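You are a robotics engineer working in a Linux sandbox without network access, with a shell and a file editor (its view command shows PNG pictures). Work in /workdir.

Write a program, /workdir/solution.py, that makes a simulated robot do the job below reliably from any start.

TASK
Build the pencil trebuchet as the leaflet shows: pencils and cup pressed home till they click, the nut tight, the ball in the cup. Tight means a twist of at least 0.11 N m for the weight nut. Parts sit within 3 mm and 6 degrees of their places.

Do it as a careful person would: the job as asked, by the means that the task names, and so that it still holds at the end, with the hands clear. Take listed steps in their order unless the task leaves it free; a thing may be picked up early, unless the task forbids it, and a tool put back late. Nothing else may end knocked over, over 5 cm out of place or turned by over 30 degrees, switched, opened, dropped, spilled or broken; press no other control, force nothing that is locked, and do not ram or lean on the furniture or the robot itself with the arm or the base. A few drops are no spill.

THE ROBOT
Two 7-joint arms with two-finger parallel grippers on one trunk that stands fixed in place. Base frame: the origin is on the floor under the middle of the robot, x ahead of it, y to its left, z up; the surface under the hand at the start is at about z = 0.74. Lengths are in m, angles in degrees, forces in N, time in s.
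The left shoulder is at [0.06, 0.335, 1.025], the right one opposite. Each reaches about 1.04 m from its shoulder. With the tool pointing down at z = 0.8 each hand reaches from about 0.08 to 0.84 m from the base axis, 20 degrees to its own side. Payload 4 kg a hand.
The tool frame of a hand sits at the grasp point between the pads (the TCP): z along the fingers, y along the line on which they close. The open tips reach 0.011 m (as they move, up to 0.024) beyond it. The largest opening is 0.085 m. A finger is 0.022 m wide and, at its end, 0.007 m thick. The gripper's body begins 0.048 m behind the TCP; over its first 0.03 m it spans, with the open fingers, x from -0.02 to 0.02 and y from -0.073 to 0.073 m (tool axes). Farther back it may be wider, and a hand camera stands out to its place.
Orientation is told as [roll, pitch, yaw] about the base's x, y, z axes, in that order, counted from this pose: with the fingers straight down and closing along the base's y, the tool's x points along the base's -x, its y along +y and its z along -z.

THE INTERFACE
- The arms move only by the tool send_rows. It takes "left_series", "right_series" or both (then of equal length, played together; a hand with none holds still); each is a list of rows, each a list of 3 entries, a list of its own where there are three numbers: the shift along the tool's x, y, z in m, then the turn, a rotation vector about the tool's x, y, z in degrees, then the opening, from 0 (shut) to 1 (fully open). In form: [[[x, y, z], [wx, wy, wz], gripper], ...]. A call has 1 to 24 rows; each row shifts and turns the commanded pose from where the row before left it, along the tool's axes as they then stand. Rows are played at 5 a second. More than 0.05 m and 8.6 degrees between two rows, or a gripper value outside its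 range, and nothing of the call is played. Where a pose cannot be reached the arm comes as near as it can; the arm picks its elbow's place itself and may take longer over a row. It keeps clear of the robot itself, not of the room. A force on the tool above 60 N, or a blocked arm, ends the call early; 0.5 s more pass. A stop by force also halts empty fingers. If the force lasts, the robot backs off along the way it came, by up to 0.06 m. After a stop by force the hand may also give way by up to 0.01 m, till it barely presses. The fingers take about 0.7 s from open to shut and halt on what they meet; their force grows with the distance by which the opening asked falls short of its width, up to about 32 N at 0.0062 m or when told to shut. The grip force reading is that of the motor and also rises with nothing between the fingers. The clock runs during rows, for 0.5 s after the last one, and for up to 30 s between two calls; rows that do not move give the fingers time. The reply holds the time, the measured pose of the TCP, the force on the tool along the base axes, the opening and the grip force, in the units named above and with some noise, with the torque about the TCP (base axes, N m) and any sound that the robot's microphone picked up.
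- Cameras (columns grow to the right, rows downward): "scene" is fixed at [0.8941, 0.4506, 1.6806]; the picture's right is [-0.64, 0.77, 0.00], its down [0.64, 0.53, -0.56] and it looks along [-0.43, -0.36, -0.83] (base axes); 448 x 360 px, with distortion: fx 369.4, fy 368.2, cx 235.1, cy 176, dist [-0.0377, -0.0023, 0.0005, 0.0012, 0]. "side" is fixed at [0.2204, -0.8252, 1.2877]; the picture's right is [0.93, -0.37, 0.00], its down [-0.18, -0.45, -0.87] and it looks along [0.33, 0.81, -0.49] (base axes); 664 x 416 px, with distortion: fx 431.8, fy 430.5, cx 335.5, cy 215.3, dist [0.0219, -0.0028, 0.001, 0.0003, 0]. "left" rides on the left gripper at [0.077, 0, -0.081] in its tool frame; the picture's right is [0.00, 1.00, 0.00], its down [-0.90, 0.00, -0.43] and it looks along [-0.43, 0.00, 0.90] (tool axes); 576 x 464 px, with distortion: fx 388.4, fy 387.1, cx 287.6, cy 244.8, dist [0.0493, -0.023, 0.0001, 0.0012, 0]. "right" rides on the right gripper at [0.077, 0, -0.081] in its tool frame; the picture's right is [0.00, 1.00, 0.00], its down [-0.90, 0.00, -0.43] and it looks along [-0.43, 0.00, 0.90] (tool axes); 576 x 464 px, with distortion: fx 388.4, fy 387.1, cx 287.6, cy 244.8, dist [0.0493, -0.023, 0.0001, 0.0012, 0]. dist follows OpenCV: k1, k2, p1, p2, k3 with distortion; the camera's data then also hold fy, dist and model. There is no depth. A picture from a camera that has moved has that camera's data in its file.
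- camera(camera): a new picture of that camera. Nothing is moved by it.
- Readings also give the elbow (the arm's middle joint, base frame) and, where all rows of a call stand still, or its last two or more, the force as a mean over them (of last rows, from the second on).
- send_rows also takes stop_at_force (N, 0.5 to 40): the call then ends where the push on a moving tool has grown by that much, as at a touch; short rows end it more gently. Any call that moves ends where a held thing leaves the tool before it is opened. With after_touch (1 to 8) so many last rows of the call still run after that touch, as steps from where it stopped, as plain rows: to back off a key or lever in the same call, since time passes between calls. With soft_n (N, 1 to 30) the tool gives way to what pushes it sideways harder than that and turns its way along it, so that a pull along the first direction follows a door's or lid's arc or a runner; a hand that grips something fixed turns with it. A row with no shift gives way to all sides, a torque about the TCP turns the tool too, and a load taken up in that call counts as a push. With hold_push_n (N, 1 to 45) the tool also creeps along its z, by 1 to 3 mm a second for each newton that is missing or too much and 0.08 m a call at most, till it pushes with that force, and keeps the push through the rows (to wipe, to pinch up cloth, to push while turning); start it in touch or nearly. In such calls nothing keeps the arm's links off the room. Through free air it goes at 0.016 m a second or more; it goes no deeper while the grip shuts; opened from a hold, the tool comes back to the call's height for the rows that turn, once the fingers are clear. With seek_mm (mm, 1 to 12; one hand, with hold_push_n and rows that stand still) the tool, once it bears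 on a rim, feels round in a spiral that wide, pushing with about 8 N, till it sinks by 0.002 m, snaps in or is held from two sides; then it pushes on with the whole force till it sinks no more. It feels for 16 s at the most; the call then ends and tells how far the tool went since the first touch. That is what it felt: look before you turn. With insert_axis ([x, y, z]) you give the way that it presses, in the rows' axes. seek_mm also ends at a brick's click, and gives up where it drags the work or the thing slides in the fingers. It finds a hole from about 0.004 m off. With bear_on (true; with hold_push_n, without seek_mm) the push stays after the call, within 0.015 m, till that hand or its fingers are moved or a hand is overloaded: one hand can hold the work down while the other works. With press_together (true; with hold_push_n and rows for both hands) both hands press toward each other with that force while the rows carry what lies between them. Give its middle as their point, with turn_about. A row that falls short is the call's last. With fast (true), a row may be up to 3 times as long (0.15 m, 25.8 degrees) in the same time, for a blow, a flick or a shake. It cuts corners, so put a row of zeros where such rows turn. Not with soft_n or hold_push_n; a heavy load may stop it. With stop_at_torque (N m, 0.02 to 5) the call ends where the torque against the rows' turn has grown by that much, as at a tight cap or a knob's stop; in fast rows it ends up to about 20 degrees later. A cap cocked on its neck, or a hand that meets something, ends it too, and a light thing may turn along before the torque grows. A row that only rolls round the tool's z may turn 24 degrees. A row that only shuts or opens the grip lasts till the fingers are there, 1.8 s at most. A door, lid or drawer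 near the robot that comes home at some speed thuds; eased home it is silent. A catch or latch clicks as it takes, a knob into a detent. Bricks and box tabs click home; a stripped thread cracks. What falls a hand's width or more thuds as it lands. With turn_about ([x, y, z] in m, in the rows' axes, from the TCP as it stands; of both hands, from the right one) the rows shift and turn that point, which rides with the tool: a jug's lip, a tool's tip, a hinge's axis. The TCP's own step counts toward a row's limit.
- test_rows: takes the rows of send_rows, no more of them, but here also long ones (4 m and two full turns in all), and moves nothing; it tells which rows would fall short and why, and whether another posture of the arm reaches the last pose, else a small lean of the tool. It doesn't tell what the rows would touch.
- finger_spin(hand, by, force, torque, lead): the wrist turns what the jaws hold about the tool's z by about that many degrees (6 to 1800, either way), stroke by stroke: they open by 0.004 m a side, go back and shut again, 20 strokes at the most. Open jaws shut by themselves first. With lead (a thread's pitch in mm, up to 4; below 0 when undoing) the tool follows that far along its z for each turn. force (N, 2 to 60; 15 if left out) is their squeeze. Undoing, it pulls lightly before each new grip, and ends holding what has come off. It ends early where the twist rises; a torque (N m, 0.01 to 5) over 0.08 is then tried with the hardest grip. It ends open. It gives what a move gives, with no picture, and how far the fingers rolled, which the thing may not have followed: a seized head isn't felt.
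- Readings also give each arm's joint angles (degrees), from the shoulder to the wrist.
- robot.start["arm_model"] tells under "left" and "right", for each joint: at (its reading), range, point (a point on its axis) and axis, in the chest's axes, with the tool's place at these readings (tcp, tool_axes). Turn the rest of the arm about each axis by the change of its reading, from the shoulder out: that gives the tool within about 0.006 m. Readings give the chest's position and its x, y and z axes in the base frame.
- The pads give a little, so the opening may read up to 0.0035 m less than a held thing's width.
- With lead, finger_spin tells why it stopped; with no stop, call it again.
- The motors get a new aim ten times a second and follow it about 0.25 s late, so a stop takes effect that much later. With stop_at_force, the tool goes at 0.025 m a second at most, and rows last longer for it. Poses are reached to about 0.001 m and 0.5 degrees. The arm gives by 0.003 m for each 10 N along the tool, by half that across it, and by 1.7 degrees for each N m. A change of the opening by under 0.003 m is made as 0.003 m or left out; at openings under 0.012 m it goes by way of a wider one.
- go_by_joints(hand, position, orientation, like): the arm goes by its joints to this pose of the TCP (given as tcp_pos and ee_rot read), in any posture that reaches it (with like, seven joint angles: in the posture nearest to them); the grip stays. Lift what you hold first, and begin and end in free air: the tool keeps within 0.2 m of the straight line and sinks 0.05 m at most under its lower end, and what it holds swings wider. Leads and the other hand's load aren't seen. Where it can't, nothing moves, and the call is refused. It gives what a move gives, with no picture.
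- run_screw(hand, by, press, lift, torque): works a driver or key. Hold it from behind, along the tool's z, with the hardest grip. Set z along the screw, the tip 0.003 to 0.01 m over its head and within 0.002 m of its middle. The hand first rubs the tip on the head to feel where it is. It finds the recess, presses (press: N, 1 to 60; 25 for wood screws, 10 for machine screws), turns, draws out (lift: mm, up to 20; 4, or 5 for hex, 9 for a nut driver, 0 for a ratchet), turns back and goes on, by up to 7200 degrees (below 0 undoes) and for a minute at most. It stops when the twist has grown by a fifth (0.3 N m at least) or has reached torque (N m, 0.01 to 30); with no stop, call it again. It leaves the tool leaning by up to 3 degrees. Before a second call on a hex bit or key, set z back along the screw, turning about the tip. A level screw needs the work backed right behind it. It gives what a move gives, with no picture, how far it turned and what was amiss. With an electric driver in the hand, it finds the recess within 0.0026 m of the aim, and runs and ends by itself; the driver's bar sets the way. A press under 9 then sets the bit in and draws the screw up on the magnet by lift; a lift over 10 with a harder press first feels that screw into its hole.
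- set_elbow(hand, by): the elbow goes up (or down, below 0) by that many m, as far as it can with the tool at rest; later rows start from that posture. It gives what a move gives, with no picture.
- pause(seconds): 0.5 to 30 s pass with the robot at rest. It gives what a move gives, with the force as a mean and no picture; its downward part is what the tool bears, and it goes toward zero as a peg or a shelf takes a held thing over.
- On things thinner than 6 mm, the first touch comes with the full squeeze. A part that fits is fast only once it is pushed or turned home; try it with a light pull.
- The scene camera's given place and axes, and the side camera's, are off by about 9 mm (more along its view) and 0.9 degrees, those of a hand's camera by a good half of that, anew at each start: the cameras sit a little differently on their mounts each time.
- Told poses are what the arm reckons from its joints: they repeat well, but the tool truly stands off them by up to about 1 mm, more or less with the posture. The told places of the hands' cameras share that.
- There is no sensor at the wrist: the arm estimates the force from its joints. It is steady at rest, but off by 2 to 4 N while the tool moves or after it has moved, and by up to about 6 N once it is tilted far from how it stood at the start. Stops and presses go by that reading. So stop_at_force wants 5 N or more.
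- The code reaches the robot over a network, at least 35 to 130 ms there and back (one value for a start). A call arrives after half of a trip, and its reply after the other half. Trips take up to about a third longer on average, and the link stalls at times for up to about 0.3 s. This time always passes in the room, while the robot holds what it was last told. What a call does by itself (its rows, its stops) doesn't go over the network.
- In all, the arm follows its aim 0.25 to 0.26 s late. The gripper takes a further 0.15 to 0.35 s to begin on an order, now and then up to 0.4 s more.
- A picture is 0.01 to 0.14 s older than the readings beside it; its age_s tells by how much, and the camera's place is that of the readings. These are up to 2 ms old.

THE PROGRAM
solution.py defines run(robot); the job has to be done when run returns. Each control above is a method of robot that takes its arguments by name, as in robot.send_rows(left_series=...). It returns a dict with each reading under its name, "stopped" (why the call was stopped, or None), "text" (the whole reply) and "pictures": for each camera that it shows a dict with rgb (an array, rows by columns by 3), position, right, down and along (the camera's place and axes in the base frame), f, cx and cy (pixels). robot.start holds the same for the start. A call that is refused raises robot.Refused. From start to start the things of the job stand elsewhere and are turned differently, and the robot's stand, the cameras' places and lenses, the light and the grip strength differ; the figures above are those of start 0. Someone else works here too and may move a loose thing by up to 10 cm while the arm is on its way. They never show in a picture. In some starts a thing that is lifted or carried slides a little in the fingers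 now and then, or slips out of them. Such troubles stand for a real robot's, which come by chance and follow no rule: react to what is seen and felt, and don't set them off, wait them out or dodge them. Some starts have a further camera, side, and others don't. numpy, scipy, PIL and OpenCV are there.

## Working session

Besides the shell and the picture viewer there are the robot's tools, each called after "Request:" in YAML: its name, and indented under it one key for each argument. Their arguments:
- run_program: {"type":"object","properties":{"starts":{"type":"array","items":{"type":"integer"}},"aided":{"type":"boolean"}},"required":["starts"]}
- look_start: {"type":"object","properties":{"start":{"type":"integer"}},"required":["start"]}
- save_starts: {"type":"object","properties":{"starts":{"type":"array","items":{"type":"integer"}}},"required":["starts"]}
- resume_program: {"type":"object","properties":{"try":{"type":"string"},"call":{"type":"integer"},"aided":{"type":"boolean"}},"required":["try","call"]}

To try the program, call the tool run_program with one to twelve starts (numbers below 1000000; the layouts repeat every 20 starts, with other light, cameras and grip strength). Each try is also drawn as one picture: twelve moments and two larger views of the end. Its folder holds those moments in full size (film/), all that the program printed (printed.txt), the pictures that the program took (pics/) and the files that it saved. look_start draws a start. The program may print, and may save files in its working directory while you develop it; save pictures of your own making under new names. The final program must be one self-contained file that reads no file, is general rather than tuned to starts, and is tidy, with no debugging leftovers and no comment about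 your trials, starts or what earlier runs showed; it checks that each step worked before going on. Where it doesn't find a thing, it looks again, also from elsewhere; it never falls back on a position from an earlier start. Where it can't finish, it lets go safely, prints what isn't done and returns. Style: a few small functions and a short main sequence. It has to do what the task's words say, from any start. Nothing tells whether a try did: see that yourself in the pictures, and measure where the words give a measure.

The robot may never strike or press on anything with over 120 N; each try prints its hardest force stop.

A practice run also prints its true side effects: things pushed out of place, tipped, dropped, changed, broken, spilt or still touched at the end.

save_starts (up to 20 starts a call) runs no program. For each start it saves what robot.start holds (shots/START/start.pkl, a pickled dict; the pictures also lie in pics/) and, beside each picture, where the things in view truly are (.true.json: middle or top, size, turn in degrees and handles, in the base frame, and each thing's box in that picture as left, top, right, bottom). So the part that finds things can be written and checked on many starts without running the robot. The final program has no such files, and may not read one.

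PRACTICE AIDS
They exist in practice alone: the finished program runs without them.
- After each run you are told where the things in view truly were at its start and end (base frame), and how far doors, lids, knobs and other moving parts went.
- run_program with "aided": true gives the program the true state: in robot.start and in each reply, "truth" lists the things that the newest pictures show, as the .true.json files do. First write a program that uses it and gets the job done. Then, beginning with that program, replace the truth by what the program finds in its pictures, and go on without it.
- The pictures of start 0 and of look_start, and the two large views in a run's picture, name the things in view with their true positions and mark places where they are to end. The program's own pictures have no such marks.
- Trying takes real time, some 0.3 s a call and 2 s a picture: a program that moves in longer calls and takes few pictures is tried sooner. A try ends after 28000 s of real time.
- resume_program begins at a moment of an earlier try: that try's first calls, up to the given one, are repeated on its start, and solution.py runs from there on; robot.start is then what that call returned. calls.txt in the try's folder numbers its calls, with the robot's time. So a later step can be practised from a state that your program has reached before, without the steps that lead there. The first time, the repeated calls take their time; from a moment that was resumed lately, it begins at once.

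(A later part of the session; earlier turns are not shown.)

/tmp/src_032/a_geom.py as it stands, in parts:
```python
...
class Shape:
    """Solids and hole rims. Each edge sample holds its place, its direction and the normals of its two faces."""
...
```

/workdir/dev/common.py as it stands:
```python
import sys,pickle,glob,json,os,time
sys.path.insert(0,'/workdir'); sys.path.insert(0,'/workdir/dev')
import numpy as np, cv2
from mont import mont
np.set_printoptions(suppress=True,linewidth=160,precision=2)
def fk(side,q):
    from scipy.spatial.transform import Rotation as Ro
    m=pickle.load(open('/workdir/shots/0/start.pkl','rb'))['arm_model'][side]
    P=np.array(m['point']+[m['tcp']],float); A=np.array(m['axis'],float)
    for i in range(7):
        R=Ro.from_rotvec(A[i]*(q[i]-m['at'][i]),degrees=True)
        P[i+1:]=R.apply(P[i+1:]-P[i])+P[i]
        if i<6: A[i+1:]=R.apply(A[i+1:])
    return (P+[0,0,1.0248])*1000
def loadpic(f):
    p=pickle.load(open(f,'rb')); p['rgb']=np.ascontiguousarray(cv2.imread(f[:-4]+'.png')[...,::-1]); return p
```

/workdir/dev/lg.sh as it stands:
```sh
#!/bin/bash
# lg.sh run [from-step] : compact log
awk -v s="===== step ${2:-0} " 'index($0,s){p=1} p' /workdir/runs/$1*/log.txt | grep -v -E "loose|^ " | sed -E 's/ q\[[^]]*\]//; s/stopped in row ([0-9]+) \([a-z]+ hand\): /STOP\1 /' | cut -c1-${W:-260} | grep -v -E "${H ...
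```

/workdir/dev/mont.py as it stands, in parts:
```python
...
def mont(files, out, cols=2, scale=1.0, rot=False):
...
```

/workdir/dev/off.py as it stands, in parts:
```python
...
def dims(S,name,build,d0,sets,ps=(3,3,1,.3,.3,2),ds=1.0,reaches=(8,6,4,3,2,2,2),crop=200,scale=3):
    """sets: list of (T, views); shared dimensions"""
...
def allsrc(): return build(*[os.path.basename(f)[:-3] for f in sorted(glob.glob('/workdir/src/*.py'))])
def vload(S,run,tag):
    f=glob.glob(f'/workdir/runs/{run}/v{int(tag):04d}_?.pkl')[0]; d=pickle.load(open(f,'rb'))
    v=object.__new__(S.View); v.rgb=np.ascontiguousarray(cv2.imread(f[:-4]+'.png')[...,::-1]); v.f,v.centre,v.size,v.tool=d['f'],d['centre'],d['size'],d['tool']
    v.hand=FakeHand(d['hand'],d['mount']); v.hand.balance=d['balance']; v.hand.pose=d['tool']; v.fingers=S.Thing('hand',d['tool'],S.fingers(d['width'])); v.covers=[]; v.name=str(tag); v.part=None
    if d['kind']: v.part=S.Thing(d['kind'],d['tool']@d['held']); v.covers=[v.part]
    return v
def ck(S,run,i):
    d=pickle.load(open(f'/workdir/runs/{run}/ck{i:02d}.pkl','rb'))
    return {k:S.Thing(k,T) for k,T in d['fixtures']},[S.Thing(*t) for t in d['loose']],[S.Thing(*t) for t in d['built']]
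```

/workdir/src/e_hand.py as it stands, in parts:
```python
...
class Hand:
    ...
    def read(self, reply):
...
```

```bash
cd /workdir/dev; python3 - <<'E'
import cv2,numpy as np,glob
ims=[cv2.imread(glob.glob(f'/workdir/runs/038_start{s}/o{t:04d}_?.jpg')[0])[0:760,250:900] for s,t in ((82,1002),(83,984),(83,1072))]
cv2.imwrite('/tmp/m.jpg',np.hstack(ims))
E
for s in 70 54 58; do ./lg.sh 034_start$s 18 | grep -E "locate \S+ arm|locate \S+ ball" | cut -c1-44 | tr '\n' ' '; echo; done;  for s in 81 82 85 71 57; do ./lg.sh 038_start$s 18 | grep -E "locate \S+ arm|locate \S+ ball" | cut -c14-44 | tr '\n' ' '; echo; done
```

```text
[907] locate 0907_l arm 1 merit 0.70 at [563 [923] locate 0923_l arm 1 merit 0.69 at [564 [939] locate 0939_l arm 1 merit 0.81 at [564 [958] locate 0958_r ball 1 merit 0.86 at [73 [995] locate 0995_l ball 1 merit 0.79 at [66 [1005] locate 1005_l arm 2 merit 0.63 at [56 [1015] locate 1015_l arm 2 merit 0.72 at [56 [1015] locate 1015_l ball 1 merit 0.71 at [5 [1019] locate 1019_l arm 1 merit 0.68 at [56 
[884] locate 0884_l arm 1 merit 0.67 at [538 [898] locate 0898_l arm 1 merit 0.44 at [537 [914] locate 0914_l arm 1 merit 0.83 at [540 [934] locate 0934_r ball 1 merit 0.76 at [31 [944] locate 0944_r arm 2 merit 0.43 at [539 [953] locate 0953_r arm 2 merit 0.57 at [539 [953] locate 0953_r ball 1 merit 0.61 at [54 [960] locate 0960_l arm 1 merit 0.66 at [540 
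[862] locate 0862_l arm 1 merit 0.67 at [522 [879] locate 0879_l arm 1 merit 0.72 at [524 [894] locate 0894_l arm 1 merit 0.88 at [524 [917] locate 0917_r ball 1 merit 0.74 at [34 [928] locate 0928_r arm 2 merit 0.63 at [522 [938] locate 0938_r arm 2 merit 0.69 at [522 [938] locate 0938_r ball 1 merit 0.62 at [51 [944] locate 0944_r arm 1 merit 0.64 at [523 [958] locate 0958_r arm 1 merit 0.63 at [523 [972] locate 0972_r arm 1 merit 0.62 at [522 
0868_l arm 1 merit 0.73 at [490 0881_l arm 1 merit 0.73 at [490 0901_l arm 1 merit 0.52 at [494 0924_l ball 1 merit 0.76 at [36 0933_l arm 2 merit 0.46 at [495 0942_l arm 2 merit 0.55 at [496 0942_l ball 1 merit 0.51 at [49 0948_r arm 1 merit 0.61 at [495 0963_r arm 1 merit 0.61 at [494 0976_r arm 1 merit 0.62 at [493 
 1002_l arm 1 merit 0.34 at [41  1016_l arm 1 merit 0.44 at [41  1028_l arm 1 merit 0.43 at [41  1045_l arm 1 merit 0.62 at [41  1069_l ball 1 merit 0.78 at [2  1080_l arm 2 merit 0.36 at [41  1090_l arm 2 merit 0.50 at [41  1090_l ball 1 merit 0.82 at [4  1096_r arm 1 merit 0.68 at [41 
0849_l arm 1 merit 0.45 at [418 0864_l arm 1 merit 0.45 at [418 0885_l arm 1 merit 0.60 at [420 0904_r ball 1 merit 0.82 at [40 0917_r arm 2 merit 0.50 at [422 0927_r arm 2 merit 0.61 at [422 0927_r ball 1 merit 0.82 at [42 0934_l arm 1 merit 0.62 at [420 
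0847_l arm 1 merit 0.42 at [529 0864_l arm 1 merit 0.55 at [532 0882_l arm 1 merit 0.65 at [531 0903_r ball 1 merit 0.88 at [48 0916_r arm 2 merit 0.65 at [529 0925_r arm 2 merit 0.74 at [529 0925_r ball 1 merit 0.52 at [52 0932_l arm 1 merit 0.59 at [532 0947_l arm 1 merit 0.62 at [528 0962_l arm 1 merit 0.61 at [530 
0828_l arm 1 merit 0.72 at [412 0841_l arm 1 merit 0.57 at [414 0856_l arm 1 merit 0.69 at [414 0875_r ball 1 merit 0.86 at [43 0887_r arm 2 merit 0.47 at [414 0897_r arm 2 merit 0.59 at [414 0897_r ball 1 merit 0.80 at [41 0901_r arm 1 merit 0.67 at [415 
```

View /tmp/m.jpg

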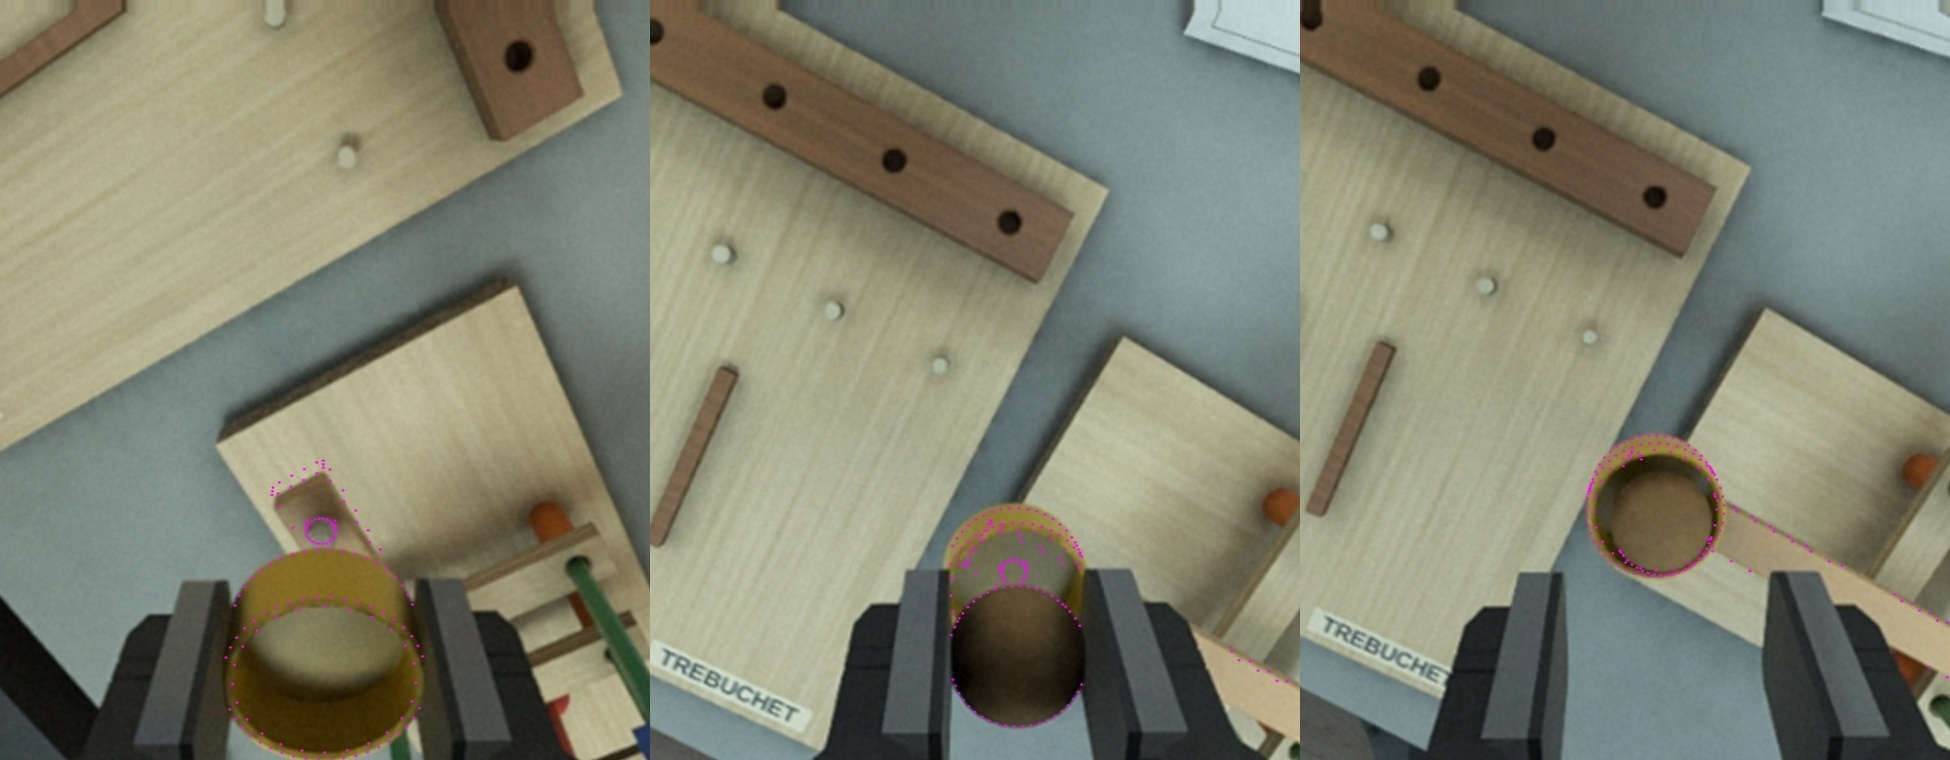

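```bash
cd /workdir/dev; cat > t11.py <<'E'
from off import *
import re
S=allsrc(); sets=[]
def build(tipx,pegx,hw,pr,ph):
    return S.Shape([S.box(-20, 89.8, -8.8, 8.8, -5.8, 5.8), S.box(tipx, -20, -hw, hw, -2.6, 2.6), S.rod(3.3, -55, 55, S.ACROSS),
                  S.rod(6.9, 26.9, 31.1, S.ACROSS), S.rod(6.9, -31.1, -26.9, S.ACROSS), S.rod(pr, 2.6, ph, S.at(pegx))])
for run in ['034_start70','034_start54','034_start58','038_start81','038_start82','038_start85','038_start71','038_start57','038_start83']:
    L=open(f'/workdir/runs/{run}/log.txt').read().split('===== step 18')[1].split('=====')[0]
    tags=re.findall(r'follow (\d+)_',L); fx,lo,bu=ck(S,run,18); arm=[t for t in bu if t.kind=='arm'][0]
    v=vload(S,run,tags[-1]); sets.append((arm.pose,[v]))
I=dims(S,'arm',build,dict(tipx=-156.5,pegx=-149,hw=5.8,pr=2.8,ph=7.7),sets,ps=(2,2,.2,.1,.1,.5),ds=[2,1,.5,.5,.5],crop=360,scale=2)
mont(I,'/workdir/pics/m1.png',5)
E
sed -i 's/I=dims/S.View.show=0\nI=dims/' t11.py; python3 t11.py
```

```text
arm q 0.69 {'tipx': -157.3, 'pegx': -148.7, 'hw': 5.8, 'pr': 3.0, 'ph': 7.6} [[564.8, 123.5, 932.6], [538.8, 15.3, 931.6], [524.9, -10.0, 932.8]]
```

View /workdir/pics/m1.png

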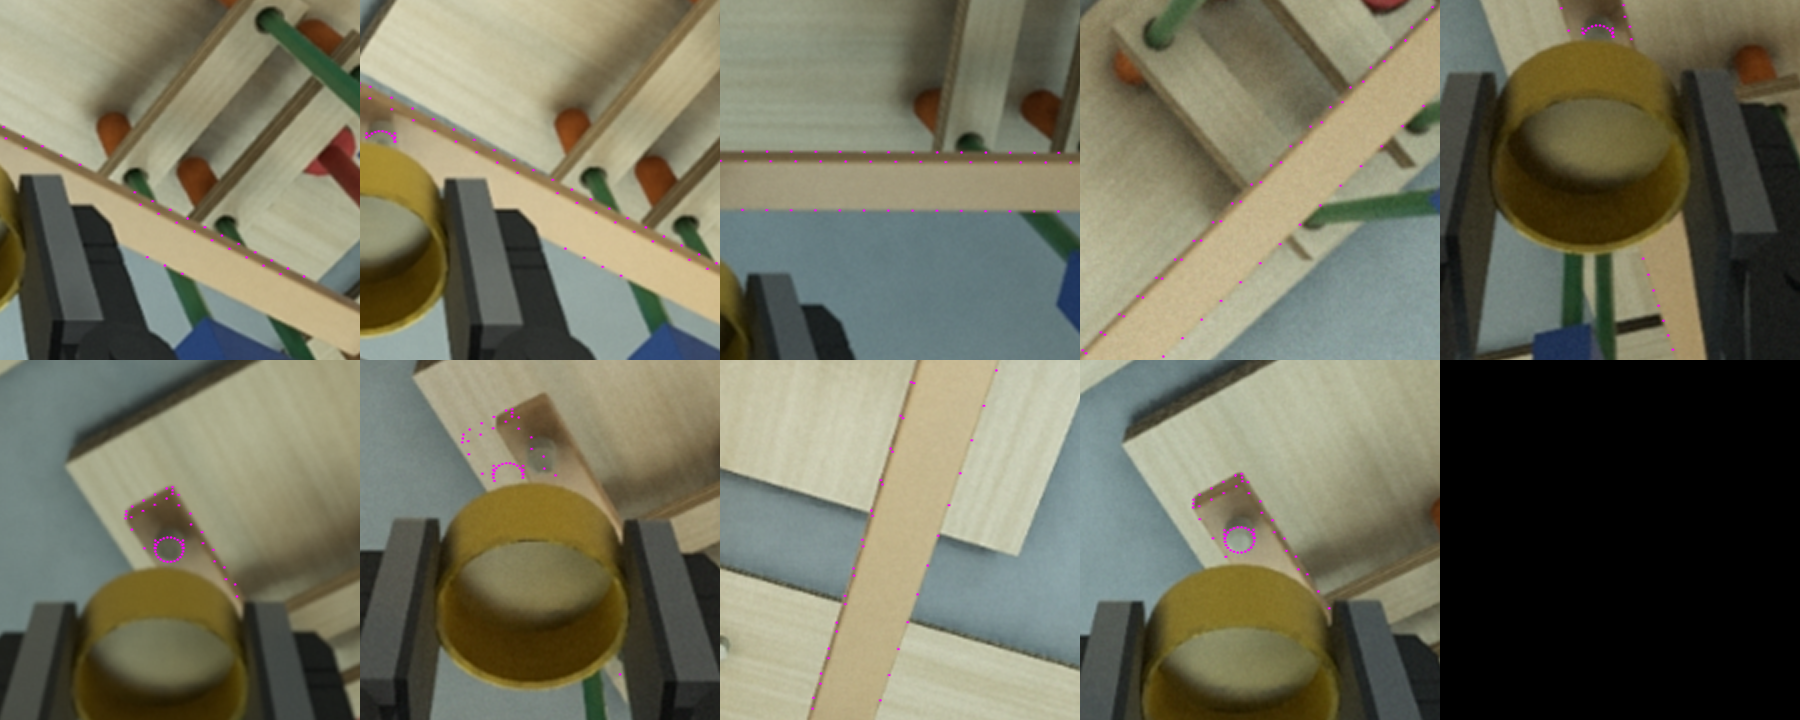

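```bash
cd /workdir/src; wc -l *.py; cat e_hand.py f_cell.py
```

```text
  167 a_geom.py
   72 b_parts.py
  185 c_vision.py
  135 d_find.py
  233 e_hand.py
  191 f_cell.py
  188 g_carry.py
  286 h_job.py
 1457 total


# ---------------------------------------------------------------- moving

DOWN = np.diag([-1.0, 1.0, -1.0, 1.0])
ROOM = 4.0
BULK = Shape([box(-55, 105, -75, 75, -330, -48)])


def fill(x, y0, y1, z0, z1, step):
    """Points through a box and through its mirror image in y."""
    axes = [np.linspace(a, b, int(np.ceil((b - a) / step)) + 1) for a, b in (x, (y0, y1), (z0, z1))]
    points = np.stack(np.meshgrid(*axes), -1).reshape(-1, 3)
    return np.vstack([points, points * [1, -1, 1]])


@lru_cache(None)
def envelope(width, room):
    """Points of the fingers, as they close on a width from some room on each side, and points of the hand behind them."""
    w, t = width / 2, tip(width)
    tips = [fill((-11, 11), w, w + room + 7.5, t, t, 3), fill((-11, 11), w, w + room + 13, t - 36, t - 6, 6)]
    body = [fill((-15, 15), w + 10, w + room + 26, t - 40, t - 40, 10), fill((-20, 20), 5, 62 + w / 4, -72, -48, 12),
            fill((-52, 38), 6, 18, -122, -82, 14), fill((-28, 28), 30, 30, -150, -98, 14), fill((68, 103), 5, 15, -118, -84, 12),
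            fill((38, 80), 7, 48, -175, -140, 15), fill((-45, 45), 15, 45, -350, -170, 30)]
    return np.vstack(tips), np.vstack(body)


def between(A, B, step, other_way=False):
    """Poses from A to B in steps that a row allows; the tool swings the short way and rolls either way."""
    swing = A[:3, :3].T @ unit(np.cross(A[:3, 2], B[:3, 2])) * angle(A[:3, 2], B[:3, 2])
    roll = rotvec(inv(A @ turn(swing)) @ B)[2]
    roll -= np.copysign(360, roll) * other_way
    count = int(max(apart(A, B) / step, np.hypot(np.linalg.norm(swing), roll) / 8) + 0.999) or 1
    k = np.arange(1, count + 1) / count
    return shift(np.outer(k, B[:3, 3] - A[:3, 3])) @ A @ turn(swing, k) @ turn(Z, roll * k)


class Hand:
    def __init__(self, robot, name):
        self.robot, self.name, self.side = robot, name, 1 if name == 'left' else -1
        self.model = {key: np.array(value) for key, value in robot.start['arm_model'][name].items()}
        self.model['point'] = 1000 * (self.model['point'] + robot.start['chest position'])
        self.mount, self.balance, self.wall = MOUNT, np.ones(3), 550.0
        self.opening, self.part, self.held, self.shunned = 85.0, None, None, []
        self.ready = self.busy = self.clicked = False
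        self.read(robot.start)
        self.first = self.aim = self.pose

    def read(self, reply):
        roll, pitch, yaw = reply[self.name + '_ee_rot']
        self.pose = shift(np.multiply(reply[self.name + '_tcp_pos'], 1000)) @ turn(Z, yaw) @ turn(Y, pitch) @ turn(X, roll) @ DOWN
        self.width, self.force = 1000 * reply[self.name + '_grip_width'], np.array(reply[self.name + '_ft_force'])
        self.joints = np.array(reply[self.name + '_joint angles'])
        self.holds = reply[self.name + '_grasp_force'] > 0.5 and self.width > 3
        self.clicked |= 'snap' in reply['text'] or 'click' in reply['text']
        if self.part:
            self.part.pose = self.pose @ self.held
        return reply

    def posture(self, T):
        """With the elbow at its top: the wrist's distance from the shoulder, its bend, its roll and the forearm's twist."""
        z = T[..., :3, 2]
        span = T[..., :3, 3] - 310 * z - self.model['point'][1]
        length, u = np.linalg.norm(span, axis=-1, keepdims=True), unit(span)
        a = np.minimum((421 ** 2 - 314 ** 2 + length ** 2) / (2 * length), 421)
        forearm = unit(span - a * u - np.sqrt(421 ** 2 - a * a) * unit(Z - u[..., 2:] * u))
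        roll = np.arctan2(np.sum(forearm * T[..., :3, 1], -1), np.sum(forearm * T[..., :3, 0], -1))
        across = unit(np.cross(Z, u))
        twist = np.arctan2(np.sum(z * across, -1), np.sum(z * np.cross(across, forearm), -1))
        return length[..., 0], angle(forearm, z), np.degrees(roll), np.degrees(twist)

    def strain(self, T):
        """0 for a pose that is easy to hold, 1 at the edge of what the arm may do."""
        length, bend, roll, twist = self.posture(T)
        wrist = T[..., :3, 3] - 310 * T[..., :3, 2]
        shunned = sum((apart(T, pose) < 90) & (np.sum(T[..., :3, :3] * pose[:3, :3], (-1, -2)) > 2.85) for pose in self.shunned)
        return np.max([(length - 660) / 60, (350 - length) / 80, (bend - 90) / 20, (28 - bend) / 20, (abs(roll) - 130) / 30,
                       (abs(twist) - 95) / 35, (wrist[..., 1] - self.wall + 130) / 50, (T[..., 1, 3] - self.wall + 150) / 45,
                       (-self.side * T[..., 1, 3] - 100) / 130, (240 - wrist[..., 0]) / 110, 0 * length], 0) + 0.9 * shunned

    def linkage(self, joints):
        M, points, axes = SAME, [], []
        for point, axis, by in zip(self.model['point'], self.model['axis'], joints - self.model['at']):
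            points.append(apply(M, point))
            axes.append(M[:3, :3] @ axis)
            step = nudge(np.r_[0, 0, 0, axis * by])
            step[:3, 3] = point - step[:3, :3] @ point
            M = M @ step
        return M @ self.first, np.array(points), np.array(axes)

    def can_follow(self, poses):
        """Plays the poses on the arm's model, with the least joint motion, and watches the joints' ends and the wall."""
        joints, (low, high) = self.joints, self.model['range'].T
        for goal in poses:
            for _ in range(2):
                T, points, axes = self.linkage(joints)
                J = np.vstack([np.cross(axes, T[:3, 3] - points).T / 1000, axes.T])
                error = np.r_[(goal[:3, 3] - T[:3, 3]) / 1000, cv2.Rodrigues(goal[:3, :3] @ T[:3, :3].T)[0].ravel()]
                joints = joints + np.degrees(J.T @ np.linalg.solve(J @ J.T + 1e-5 * np.eye(6), error))
            spare = np.minimum(joints - low, high - joints)
            if (spare < np.minimum(np.minimum(self.joints - low, high - self.joints) - 1, 3)).any() \
                    or apart(T, goal) > 8 or points[2:, 1].max() > self.wall - 60:
                return False
        return True

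    def rows(self, poses):
        steps = inv(np.array([self.aim, *poses[:-1]])) @ np.array(poses)
        return {self.name + '_series': [[(T[:3, 3] / 1000).tolist(), rotvec(T).tolist(), min(self.opening / 85, 1.0)] for T in steps]}

    def in_reach(self, path):
        with suppress(self.robot.Refused):
            return 'short' not in self.robot.test_rows(**self.rows(path[::-(len(path) // 24 + 1)][::-1]))['text']

    def send(self, poses, **how):
        """Plays poses as rows. Returns whether a touch that was asked for ended them."""
        way, trail = unit((poses[-1] - self.aim)[:3, 3]), np.array([self.aim, *poses])
        for batch in (poses[first:first + 24] for first in range(0, len(poses), 24)):
            reply = self.read(self.robot.send_rows(**self.rows(batch), **how))
            self.aim, stopped = batch[-1], reply['stopped'] or ''
            if 'as was asked' in stopped:
                self.aim = shift(way * ((self.pose - self.aim)[:3, 3] @ way)) @ self.aim
                return True
            self.aim = self.pose if stopped else self.aim
            if 'left the tool' in stopped or self.part and not self.holds:
                raise Trouble('a part slipped in the fingers')
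            if stopped or 'leant' in reply['text']:
                self.retreat(trail)
            if stopped or 'leant' in reply['text'] or 'out of reach' in reply['text']:
                raise Trouble(f'the {self.name} arm was held up')
        return False

    def retreat(self, trail):
        """Goes back a few steps along the poses on which the hand came."""
        back = trail[:max(np.argmin(apart(trail, self.pose) + angle(trail[:, :3, 2], self.pose[:3, 2])), 1)][::-1][:4]
        self.read(self.robot.send_rows(**self.rows([*between(self.aim, back[0], 20), *back[1:]])))
        self.aim = self.pose

    def move(self, T, step=30, **how):
        return self.send(between(self.aim, T, step), **how)

    def settle(self, T, point=0 * Z, way=Z):
        """Brings a point of the tool frame to where it is at pose T. The arm ignores small corrections and its joints
        stick, so each try backs off a little and comes in the same way again."""
        aim, aside = T, 2.6 * unit(np.cross(way, [1, 0.4 * self.side, 0]))
        aside = aside + np.cross(way, aside)
        for _ in range(4):
            self.send([*between(self.aim, shift(6 * way + aside) @ aim, 10), *shift(np.outer([6, 3, 0], way)) @ aim])
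            off = apply(T, point) - apply(self.pose, point)
            if np.linalg.norm(np.cross(off, way)) < 0.25:
                break
            aim = shift(off) @ aim

    def set_opening(self, opening):
        self.opening = opening
        self.send([self.aim])

    def squeeze(self, opening):
        """Closes the fingers till they are at rest. On a soft part they may lose their touch and find it again."""
        for _ in range(5):
            before = self.width
            with suppress(Trouble):
                self.set_opening(opening)
                if abs(self.width - before) < 0.4:
                    return

    def look(self):
        self.read(self.robot.pause(seconds=0.5))
        return View(self.robot.camera(camera=self.name)['pictures'][self.name], self)

    def gap(self, poses, heights):
        """How far the hand and its load stay over everything, with a wide berth."""
        width = round(self.width if self.part else max(self.width, self.opening))
        points = list(envelope(width, 0)) + ([apply(self.held, self.part.shape.points[::3])] if self.part else [])
        return heights.gap(apply(poses, np.vstack(points)), 12)

    def route(self, T, bend, other_way, heights):
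        """A path to a pose, bent aside, that rises once, as far as needed, and comes down once."""
        level = np.r_[[self.aim], between(self.aim, T, 12, other_way)]
        level = shift(np.outer(np.sin(np.linspace(0, np.pi, len(level))), bend)) @ level
        need = np.maximum(0, 12 - self.gap(level, heights))
        need = np.maximum(need, np.maximum(np.r_[need[1:], 0], np.r_[0, need[:-1]]))
        lift = np.minimum(np.maximum.accumulate(need), np.maximum.accumulate(need[::-1])[::-1])
        lifted = shift(np.outer(lift, Z)) @ level
        path = [self.aim]
        for i, pose in enumerate(lifted):
            ends = i in (0, len(lifted) - 1)
            if ends or len(between(path[-1], lifted[i + 1], 35)) > 1 or abs(lift[i + 1] + lift[i - 1] - 2 * lift[i]) > 8:
                path += list(between(path[-1], pose, 20 if i == 0 else 35)) + [pose] * int(ends and lift[i] > 0)
        return np.array(path[1:] + list(between(path[-1], T, 15)))

    def way(self, T, heights):
        """A path that the arm can follow over and round whatever is in the way, or None."""
        short = abs(self.posture(T)[2] - self.posture(self.aim)[2]) < 180
        for other_way in (not short, short):
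            for sizes in ([0], [70, 160]):
                paths = [self.route(T, size * side, other_way, heights) for size in sizes for side in (-X, Y, -Y, X)[:1 + size]]
                for path in sorted(paths, key=lambda p: apart(p[1:], p[:-1]).sum()):
                    if path[:, 2, 3].max() < 1250 and path[:, 0, 3].min() > 150 and self.can_follow(path) and self.in_reach(path):
                        return path

    def travel(self, goals, heights):
        """Goes to the first of the goals to which there is a way, from a fresh posture if need be."""
        goals = np.reshape(goals, (-1, 4, 4))
        path = self.first_way(goals[:10], heights)
        if path is None:
            self.unwind()
            path = self.first_way(goals[:60], heights)
        if path is None:
            self.shunned += [goals[0]] * 2
            raise Trouble(f'the {self.name} arm has no way to where it should go')
        self.send(path)
        if abs(np.prod(np.sin(np.radians(self.joints[1:3])))) > 0.25:
            self.read(self.robot.set_elbow(hand=self.name, by=0.1))

    def first_way(self, goals, heights):
        return next((path for path in (self.way(T, heights) for T in goals) if path is not None), None)

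    def unwind(self):
        """Rises over everything and goes to the resting place, with the elbow on top and the joints far from their ends."""
        height = 1070 + (self.pose[2, 3] - apply(self.part.pose, self.part.shape.points)[:, 2].min() if self.part else 0)
        if self.aim[2, 3] < height:
            self.move(at(z=height - self.aim[2, 3]) @ self.aim)
        with suppress(self.robot.Refused):
            self.read(self.robot.go_by_joints(hand=self.name, position=[0.47, 0.4 * self.side, height / 1000], orientation=[0, 0, 180],
                                              like=[25 * self.side, 17, 25 * self.side, 85, -8 * self.side, 80, 0]))
            self.aim = self.pose

    def viewpoints(self, target, distance):
        """Tool poses from which the camera faces the target, from that distance or farther, and what each costs."""
        poses = combine(shift(target), ROUND, turn(Y, np.arange(-20, 31, 10)), turn(X, [-15, 0, 15]), DOWN @ LENS,
                        shift(-np.outer(distance + np.array([0, 70, 160]), Z)), inv(self.mount))
        strain = self.strain(poses)
        return poses, 3 * strain + 20 * (strain > 1) + 3 * (np.arange(len(poses)) % 3)


# ---------------------------------------------------------------- the table

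UNKNOWN = [Thing('unknown', SAME, Shape([box(250, 990, -700, 770, TABLE, 1003)]))]
FIXTURES = {'left tray': (at(-15, 275, -13), 70), 'right tray': (at(-15, -275, -13), 70), 'leaflet': (at(200, 20, -22), 90)}

# Where the trays have seats for the long parts.
SEATS = {'left tray': [('pencil', slot @ at(z=1.5)) for slot in RACK]
         + [('brace', at(x, 30, 13.7) @ turn(Z, 90)) for x in (-67, -12)],
         'right tray': [('prop', at(110, -70)), ('arm', at(30, 60, 17.7))]}


class Cell:
    """Both hands and what is known of the table: the fixtures, the loose parts and the parts that are built in."""

    def __init__(self, robot):
        self.hands = self.left, self.right = Hand(robot, 'left'), Hand(robot, 'right')
        self.fixtures, self.loose, self.built, self.lost = {}, [], [], None

    @property
    def middle(self):
        return np.mean([tray.middle for tray in self.things('left tray', 'right tray')], 0)

    def things(self, *kinds):
        return [thing for thing in [*self.fixtures.values(), *self.built, *self.loose] if not kinds or thing.kind in kinds]

    def work(self, *kinds):
        return [thing for thing in [self.fixtures['base'], *self.built] if not kinds or thing.kind in kinds]

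    def neighbours(self, part):
        return [thing for thing in self.things()
                if thing is not part and np.linalg.norm(thing.middle - part.middle) < thing.shape.radius + part.shape.radius + 80]

    def lose(self, part):
        self.loose, self.lost = [other for other in self.loose if other is not part], part

    def heights(self, without=None, besides=()):
        return Heights([thing for thing in self.things() or UNKNOWN if thing is not without] + list(besides), self.left.wall)

    def ground(self):
        return Heights(self.fixtures.values(), 9999)

    def other(self, hand):
        return self.right if hand is self.left else self.left

    def nearest(self, point):
        return self.left if point[1] > self.fixtures['base'].middle[1] else self.right

    def park(self, hand):
        rest = at(470, 400 * hand.side, 1040) @ turn(Z, 180) @ DOWN
        if apart(hand.aim, rest) > 40:
            hand.travel(rest, self.heights(besides=[Thing('hand', self.other(hand).pose, BULK)]))

    def room_for(self, hand):
        """Parks the other hand unless it is at work, and returns the heights that this one has to keep over."""
        other = self.other(hand)
        if not (other.part or other.busy):
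            self.park(other)
        return self.heights(besides=[Thing('hand', other.pose, BULK)])

    def look_at(self, hand, target, distance, bias=None):
        """A view of the target, from above unless a bias prefers other poses."""
        heights, (poses, cost) = self.room_for(hand), hand.viewpoints(target, distance)
        slant, roll = angle((poses @ hand.mount)[:, :3, 2], -Z), hand.posture(poses)[2]
        cost += bias(poses, slant, roll) if bias else slant / 15 + abs(roll - hand.posture(hand.aim)[2]) / 200
        hand.travel(poses[np.argsort(cost + 100 * (hand.gap(poses, heights) <= 12))], heights)
        return hand.look()


def sweep(cell, hand, middle, distance=430):
    """Views of the hand's side of the table."""
    for x, y in [(-110, 20), (-110, 230), (-60, 400), (160, 400), (160, 230), (160, 20)]:
        yield cell.look_at(hand, np.array([middle[0] + x, middle[1] + y * hand.side, TABLE]), distance)


def views_round(cell, hand, target):
    """Views of one point that differ as much as they can."""
    views = []
    for wanted, distance in [(0, 250), (80, 170), (150, 240), (0, 170), (-80, 240), (-150, 170)]:
        def bias(poses, slant, roll):
            novelty = np.min([angle(poses[:, :3, 2], T[:3, 2]) + angle((poses @ LENS)[:, :3, 2], (T @ LENS)[:3, 2]) / 2
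                              for T in [DOWN] + [view.tool for view in views]], 0)
            return (abs(roll + wanted * hand.side) - novelty) / 30 + np.maximum(slant - 35, 0) / 5

        views.append(cell.look_at(hand, target, distance, bias))
    return views


def spot_base(cell):
    for x, y in [(490, 30), (420, 100), (560, 100), (560, -60), (420, -60), (490, 220), (490, -180)]:
        base = find_base(cell.look_at(cell.left if y > 0 else cell.right, np.array([x, y, TABLE]), 430))
        if base is not None:
            return flat(base)
    raise Trouble('the base is not to be seen')


def place_fixtures(cell, views, base):
    """Finds the trays and the leaflet round the base, and takes the trays' seats as filled."""
    cell.fixtures, cell.loose = {'base': Thing('base', base)}, []
    for kind, (guess, reach) in FIXTURES.items():
        pose = find_fixture(views, SHAPES[kind], shift(base[:3, 3]) @ guess, reach, reach)[0]
        cell.fixtures[kind] = Thing(kind, pose)
        cell.loose += [Thing(part, pose @ seat) for part, seat in SEATS.get(kind, [])]


def views_of(cell, part):
    """Close views of a part from three sides."""
    hand, covers, views = cell.nearest(part.middle), cell.neighbours(part), []

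    def bias(poses, slant, roll):
        eyes = (poses @ hand.mount)[:, :3, 3]
        novelty = np.min([50 + 0 * slant] + [angle(unit(eyes - part.middle), unit(view.pose[:3, 3] - part.middle)) for view in views], 0)
        return (abs(slant - 30) - novelty) / 10 + 8 * unseen(covers, eyes, part.middle) + abs(roll - hand.posture(hand.aim)[2]) / 300

    for _ in range(3):
        views.append(cell.look_at(hand, part.middle, 160 + part.shape.radius, bias))
        views[-1].covers = covers
    return views


def is_new(cell, part):
    return all(np.linalg.norm(part.middle - other.middle) > 7 for other in cell.loose + cell.built)


def examine(cell, part):
    """Finds from close by how a part rests that should be about here, and lists it. Tells whether it was there."""
    views = views_of(cell, part)
    pose, merit = recognise(views, part.kind, [part.pose, *resting_poses(views, part.kind, part.middle, cell.ground(), 8)])
    part = Thing(part.kind, levelled(views, part.shape, pose))
    if merit > 0.45 and is_new(cell, part):
        cell.loose.append(part)
    return part in cell.loose


def discover(cell, views, kind, fresh):
    """What may be parts of a kind that are not listed yet, in the fresh ones among these views. The likeliest comes first."""
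    ground, tried, found = cell.ground(), [(thing.middle, 12) for thing in cell.loose + cell.built], []
    for view in views:
        view.covers = cell.things('leaflet')
    for view in fresh:
        for uv in clues(view, kind):
            spot = view.on_level(uv[None], TABLE + 12)[0]
            if not (-205 < spot[0] - cell.middle[0] < 360 and -560 < spot[1] - cell.middle[1] < 620) or ground.under(spot) > TABLE + 40:
                continue
            spot = view.on_level(uv[None], ground.under(spot) + 10)[0]
            near = sorted((v for v in views if v.shows(spot[None])[0]), key=lambda v: np.linalg.norm(v.pose[:3, 3] - spot))[:3]
            if near and all(np.linalg.norm(spot - point) > radius for point, radius in tried):
                pose, merit = recognise(near, kind, resting_poses(near, kind, spot, ground, 3))
                found.append((merit, Thing(kind, pose, sure=False)))
                tried.append((found[-1][1].middle, SHAPES[kind].radius + 3) if merit > 0.48 else (spot, 8))
    return sorted(found, key=lambda f: -f[0])


def search(cell, kind, near):
    """Looks for a missing part round a point, then all over the table."""
    def looks():
        for offset, distance in [(0 * X, 330), (-90 * X, 300), (90 * X, 300), (110 * Y, 300), (-110 * Y, 300)]:
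            target = np.r_[(near + offset)[:2], TABLE]
            yield cell.look_at(cell.nearest(target), target, distance)
        for offset, distance in [(0 * X, 430), (40 * X, 330)]:
            for hand in cell.hands:
                yield from sweep(cell, hand, base + offset, distance)

    base, views, vain = cell.fixtures['base'].middle, [], []
    for view in looks():
        views.append(view)
        for merit, part in discover(cell, views[-4:], kind, [view]):
            if merit > 0.38 and is_new(cell, part) and all(np.linalg.norm(part.middle - spot) > 10 for spot in vain):
                if examine(cell, part):
                    return
                vain.append(part.middle)
    raise Trouble(f'a {kind} is not to be found')


def survey(cell):
    """Finds everything on the table and calibrates both hand cameras on the base."""
    for hand in cell.hands:
        hand.unwind()
    base = spot_base(cell)
    views = [view for hand in cell.hands for view in sweep(cell, hand, base[:3, 3])]
    place_fixtures(cell, views, base)
    for hand in cell.hands[::-1]:
        close = views_round(cell, hand, base[:3, 3])
        base = calibrate(hand, close + [view for view in views if view.hand is hand], base)
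    place_fixtures(cell, views, base)
    cell.left.wall = cell.fixtures['left tray'].middle[1] + 355
    for kind in ('grip', 'block', 'nut', 'cup', 'ball', 'weight'):
        for merit, part in discover(cell, views, kind, views):
            if merit > 0.48 and len(cell.things(kind)) < COUNTS[kind] and is_new(cell, part):
                cell.loose.append(part)
```

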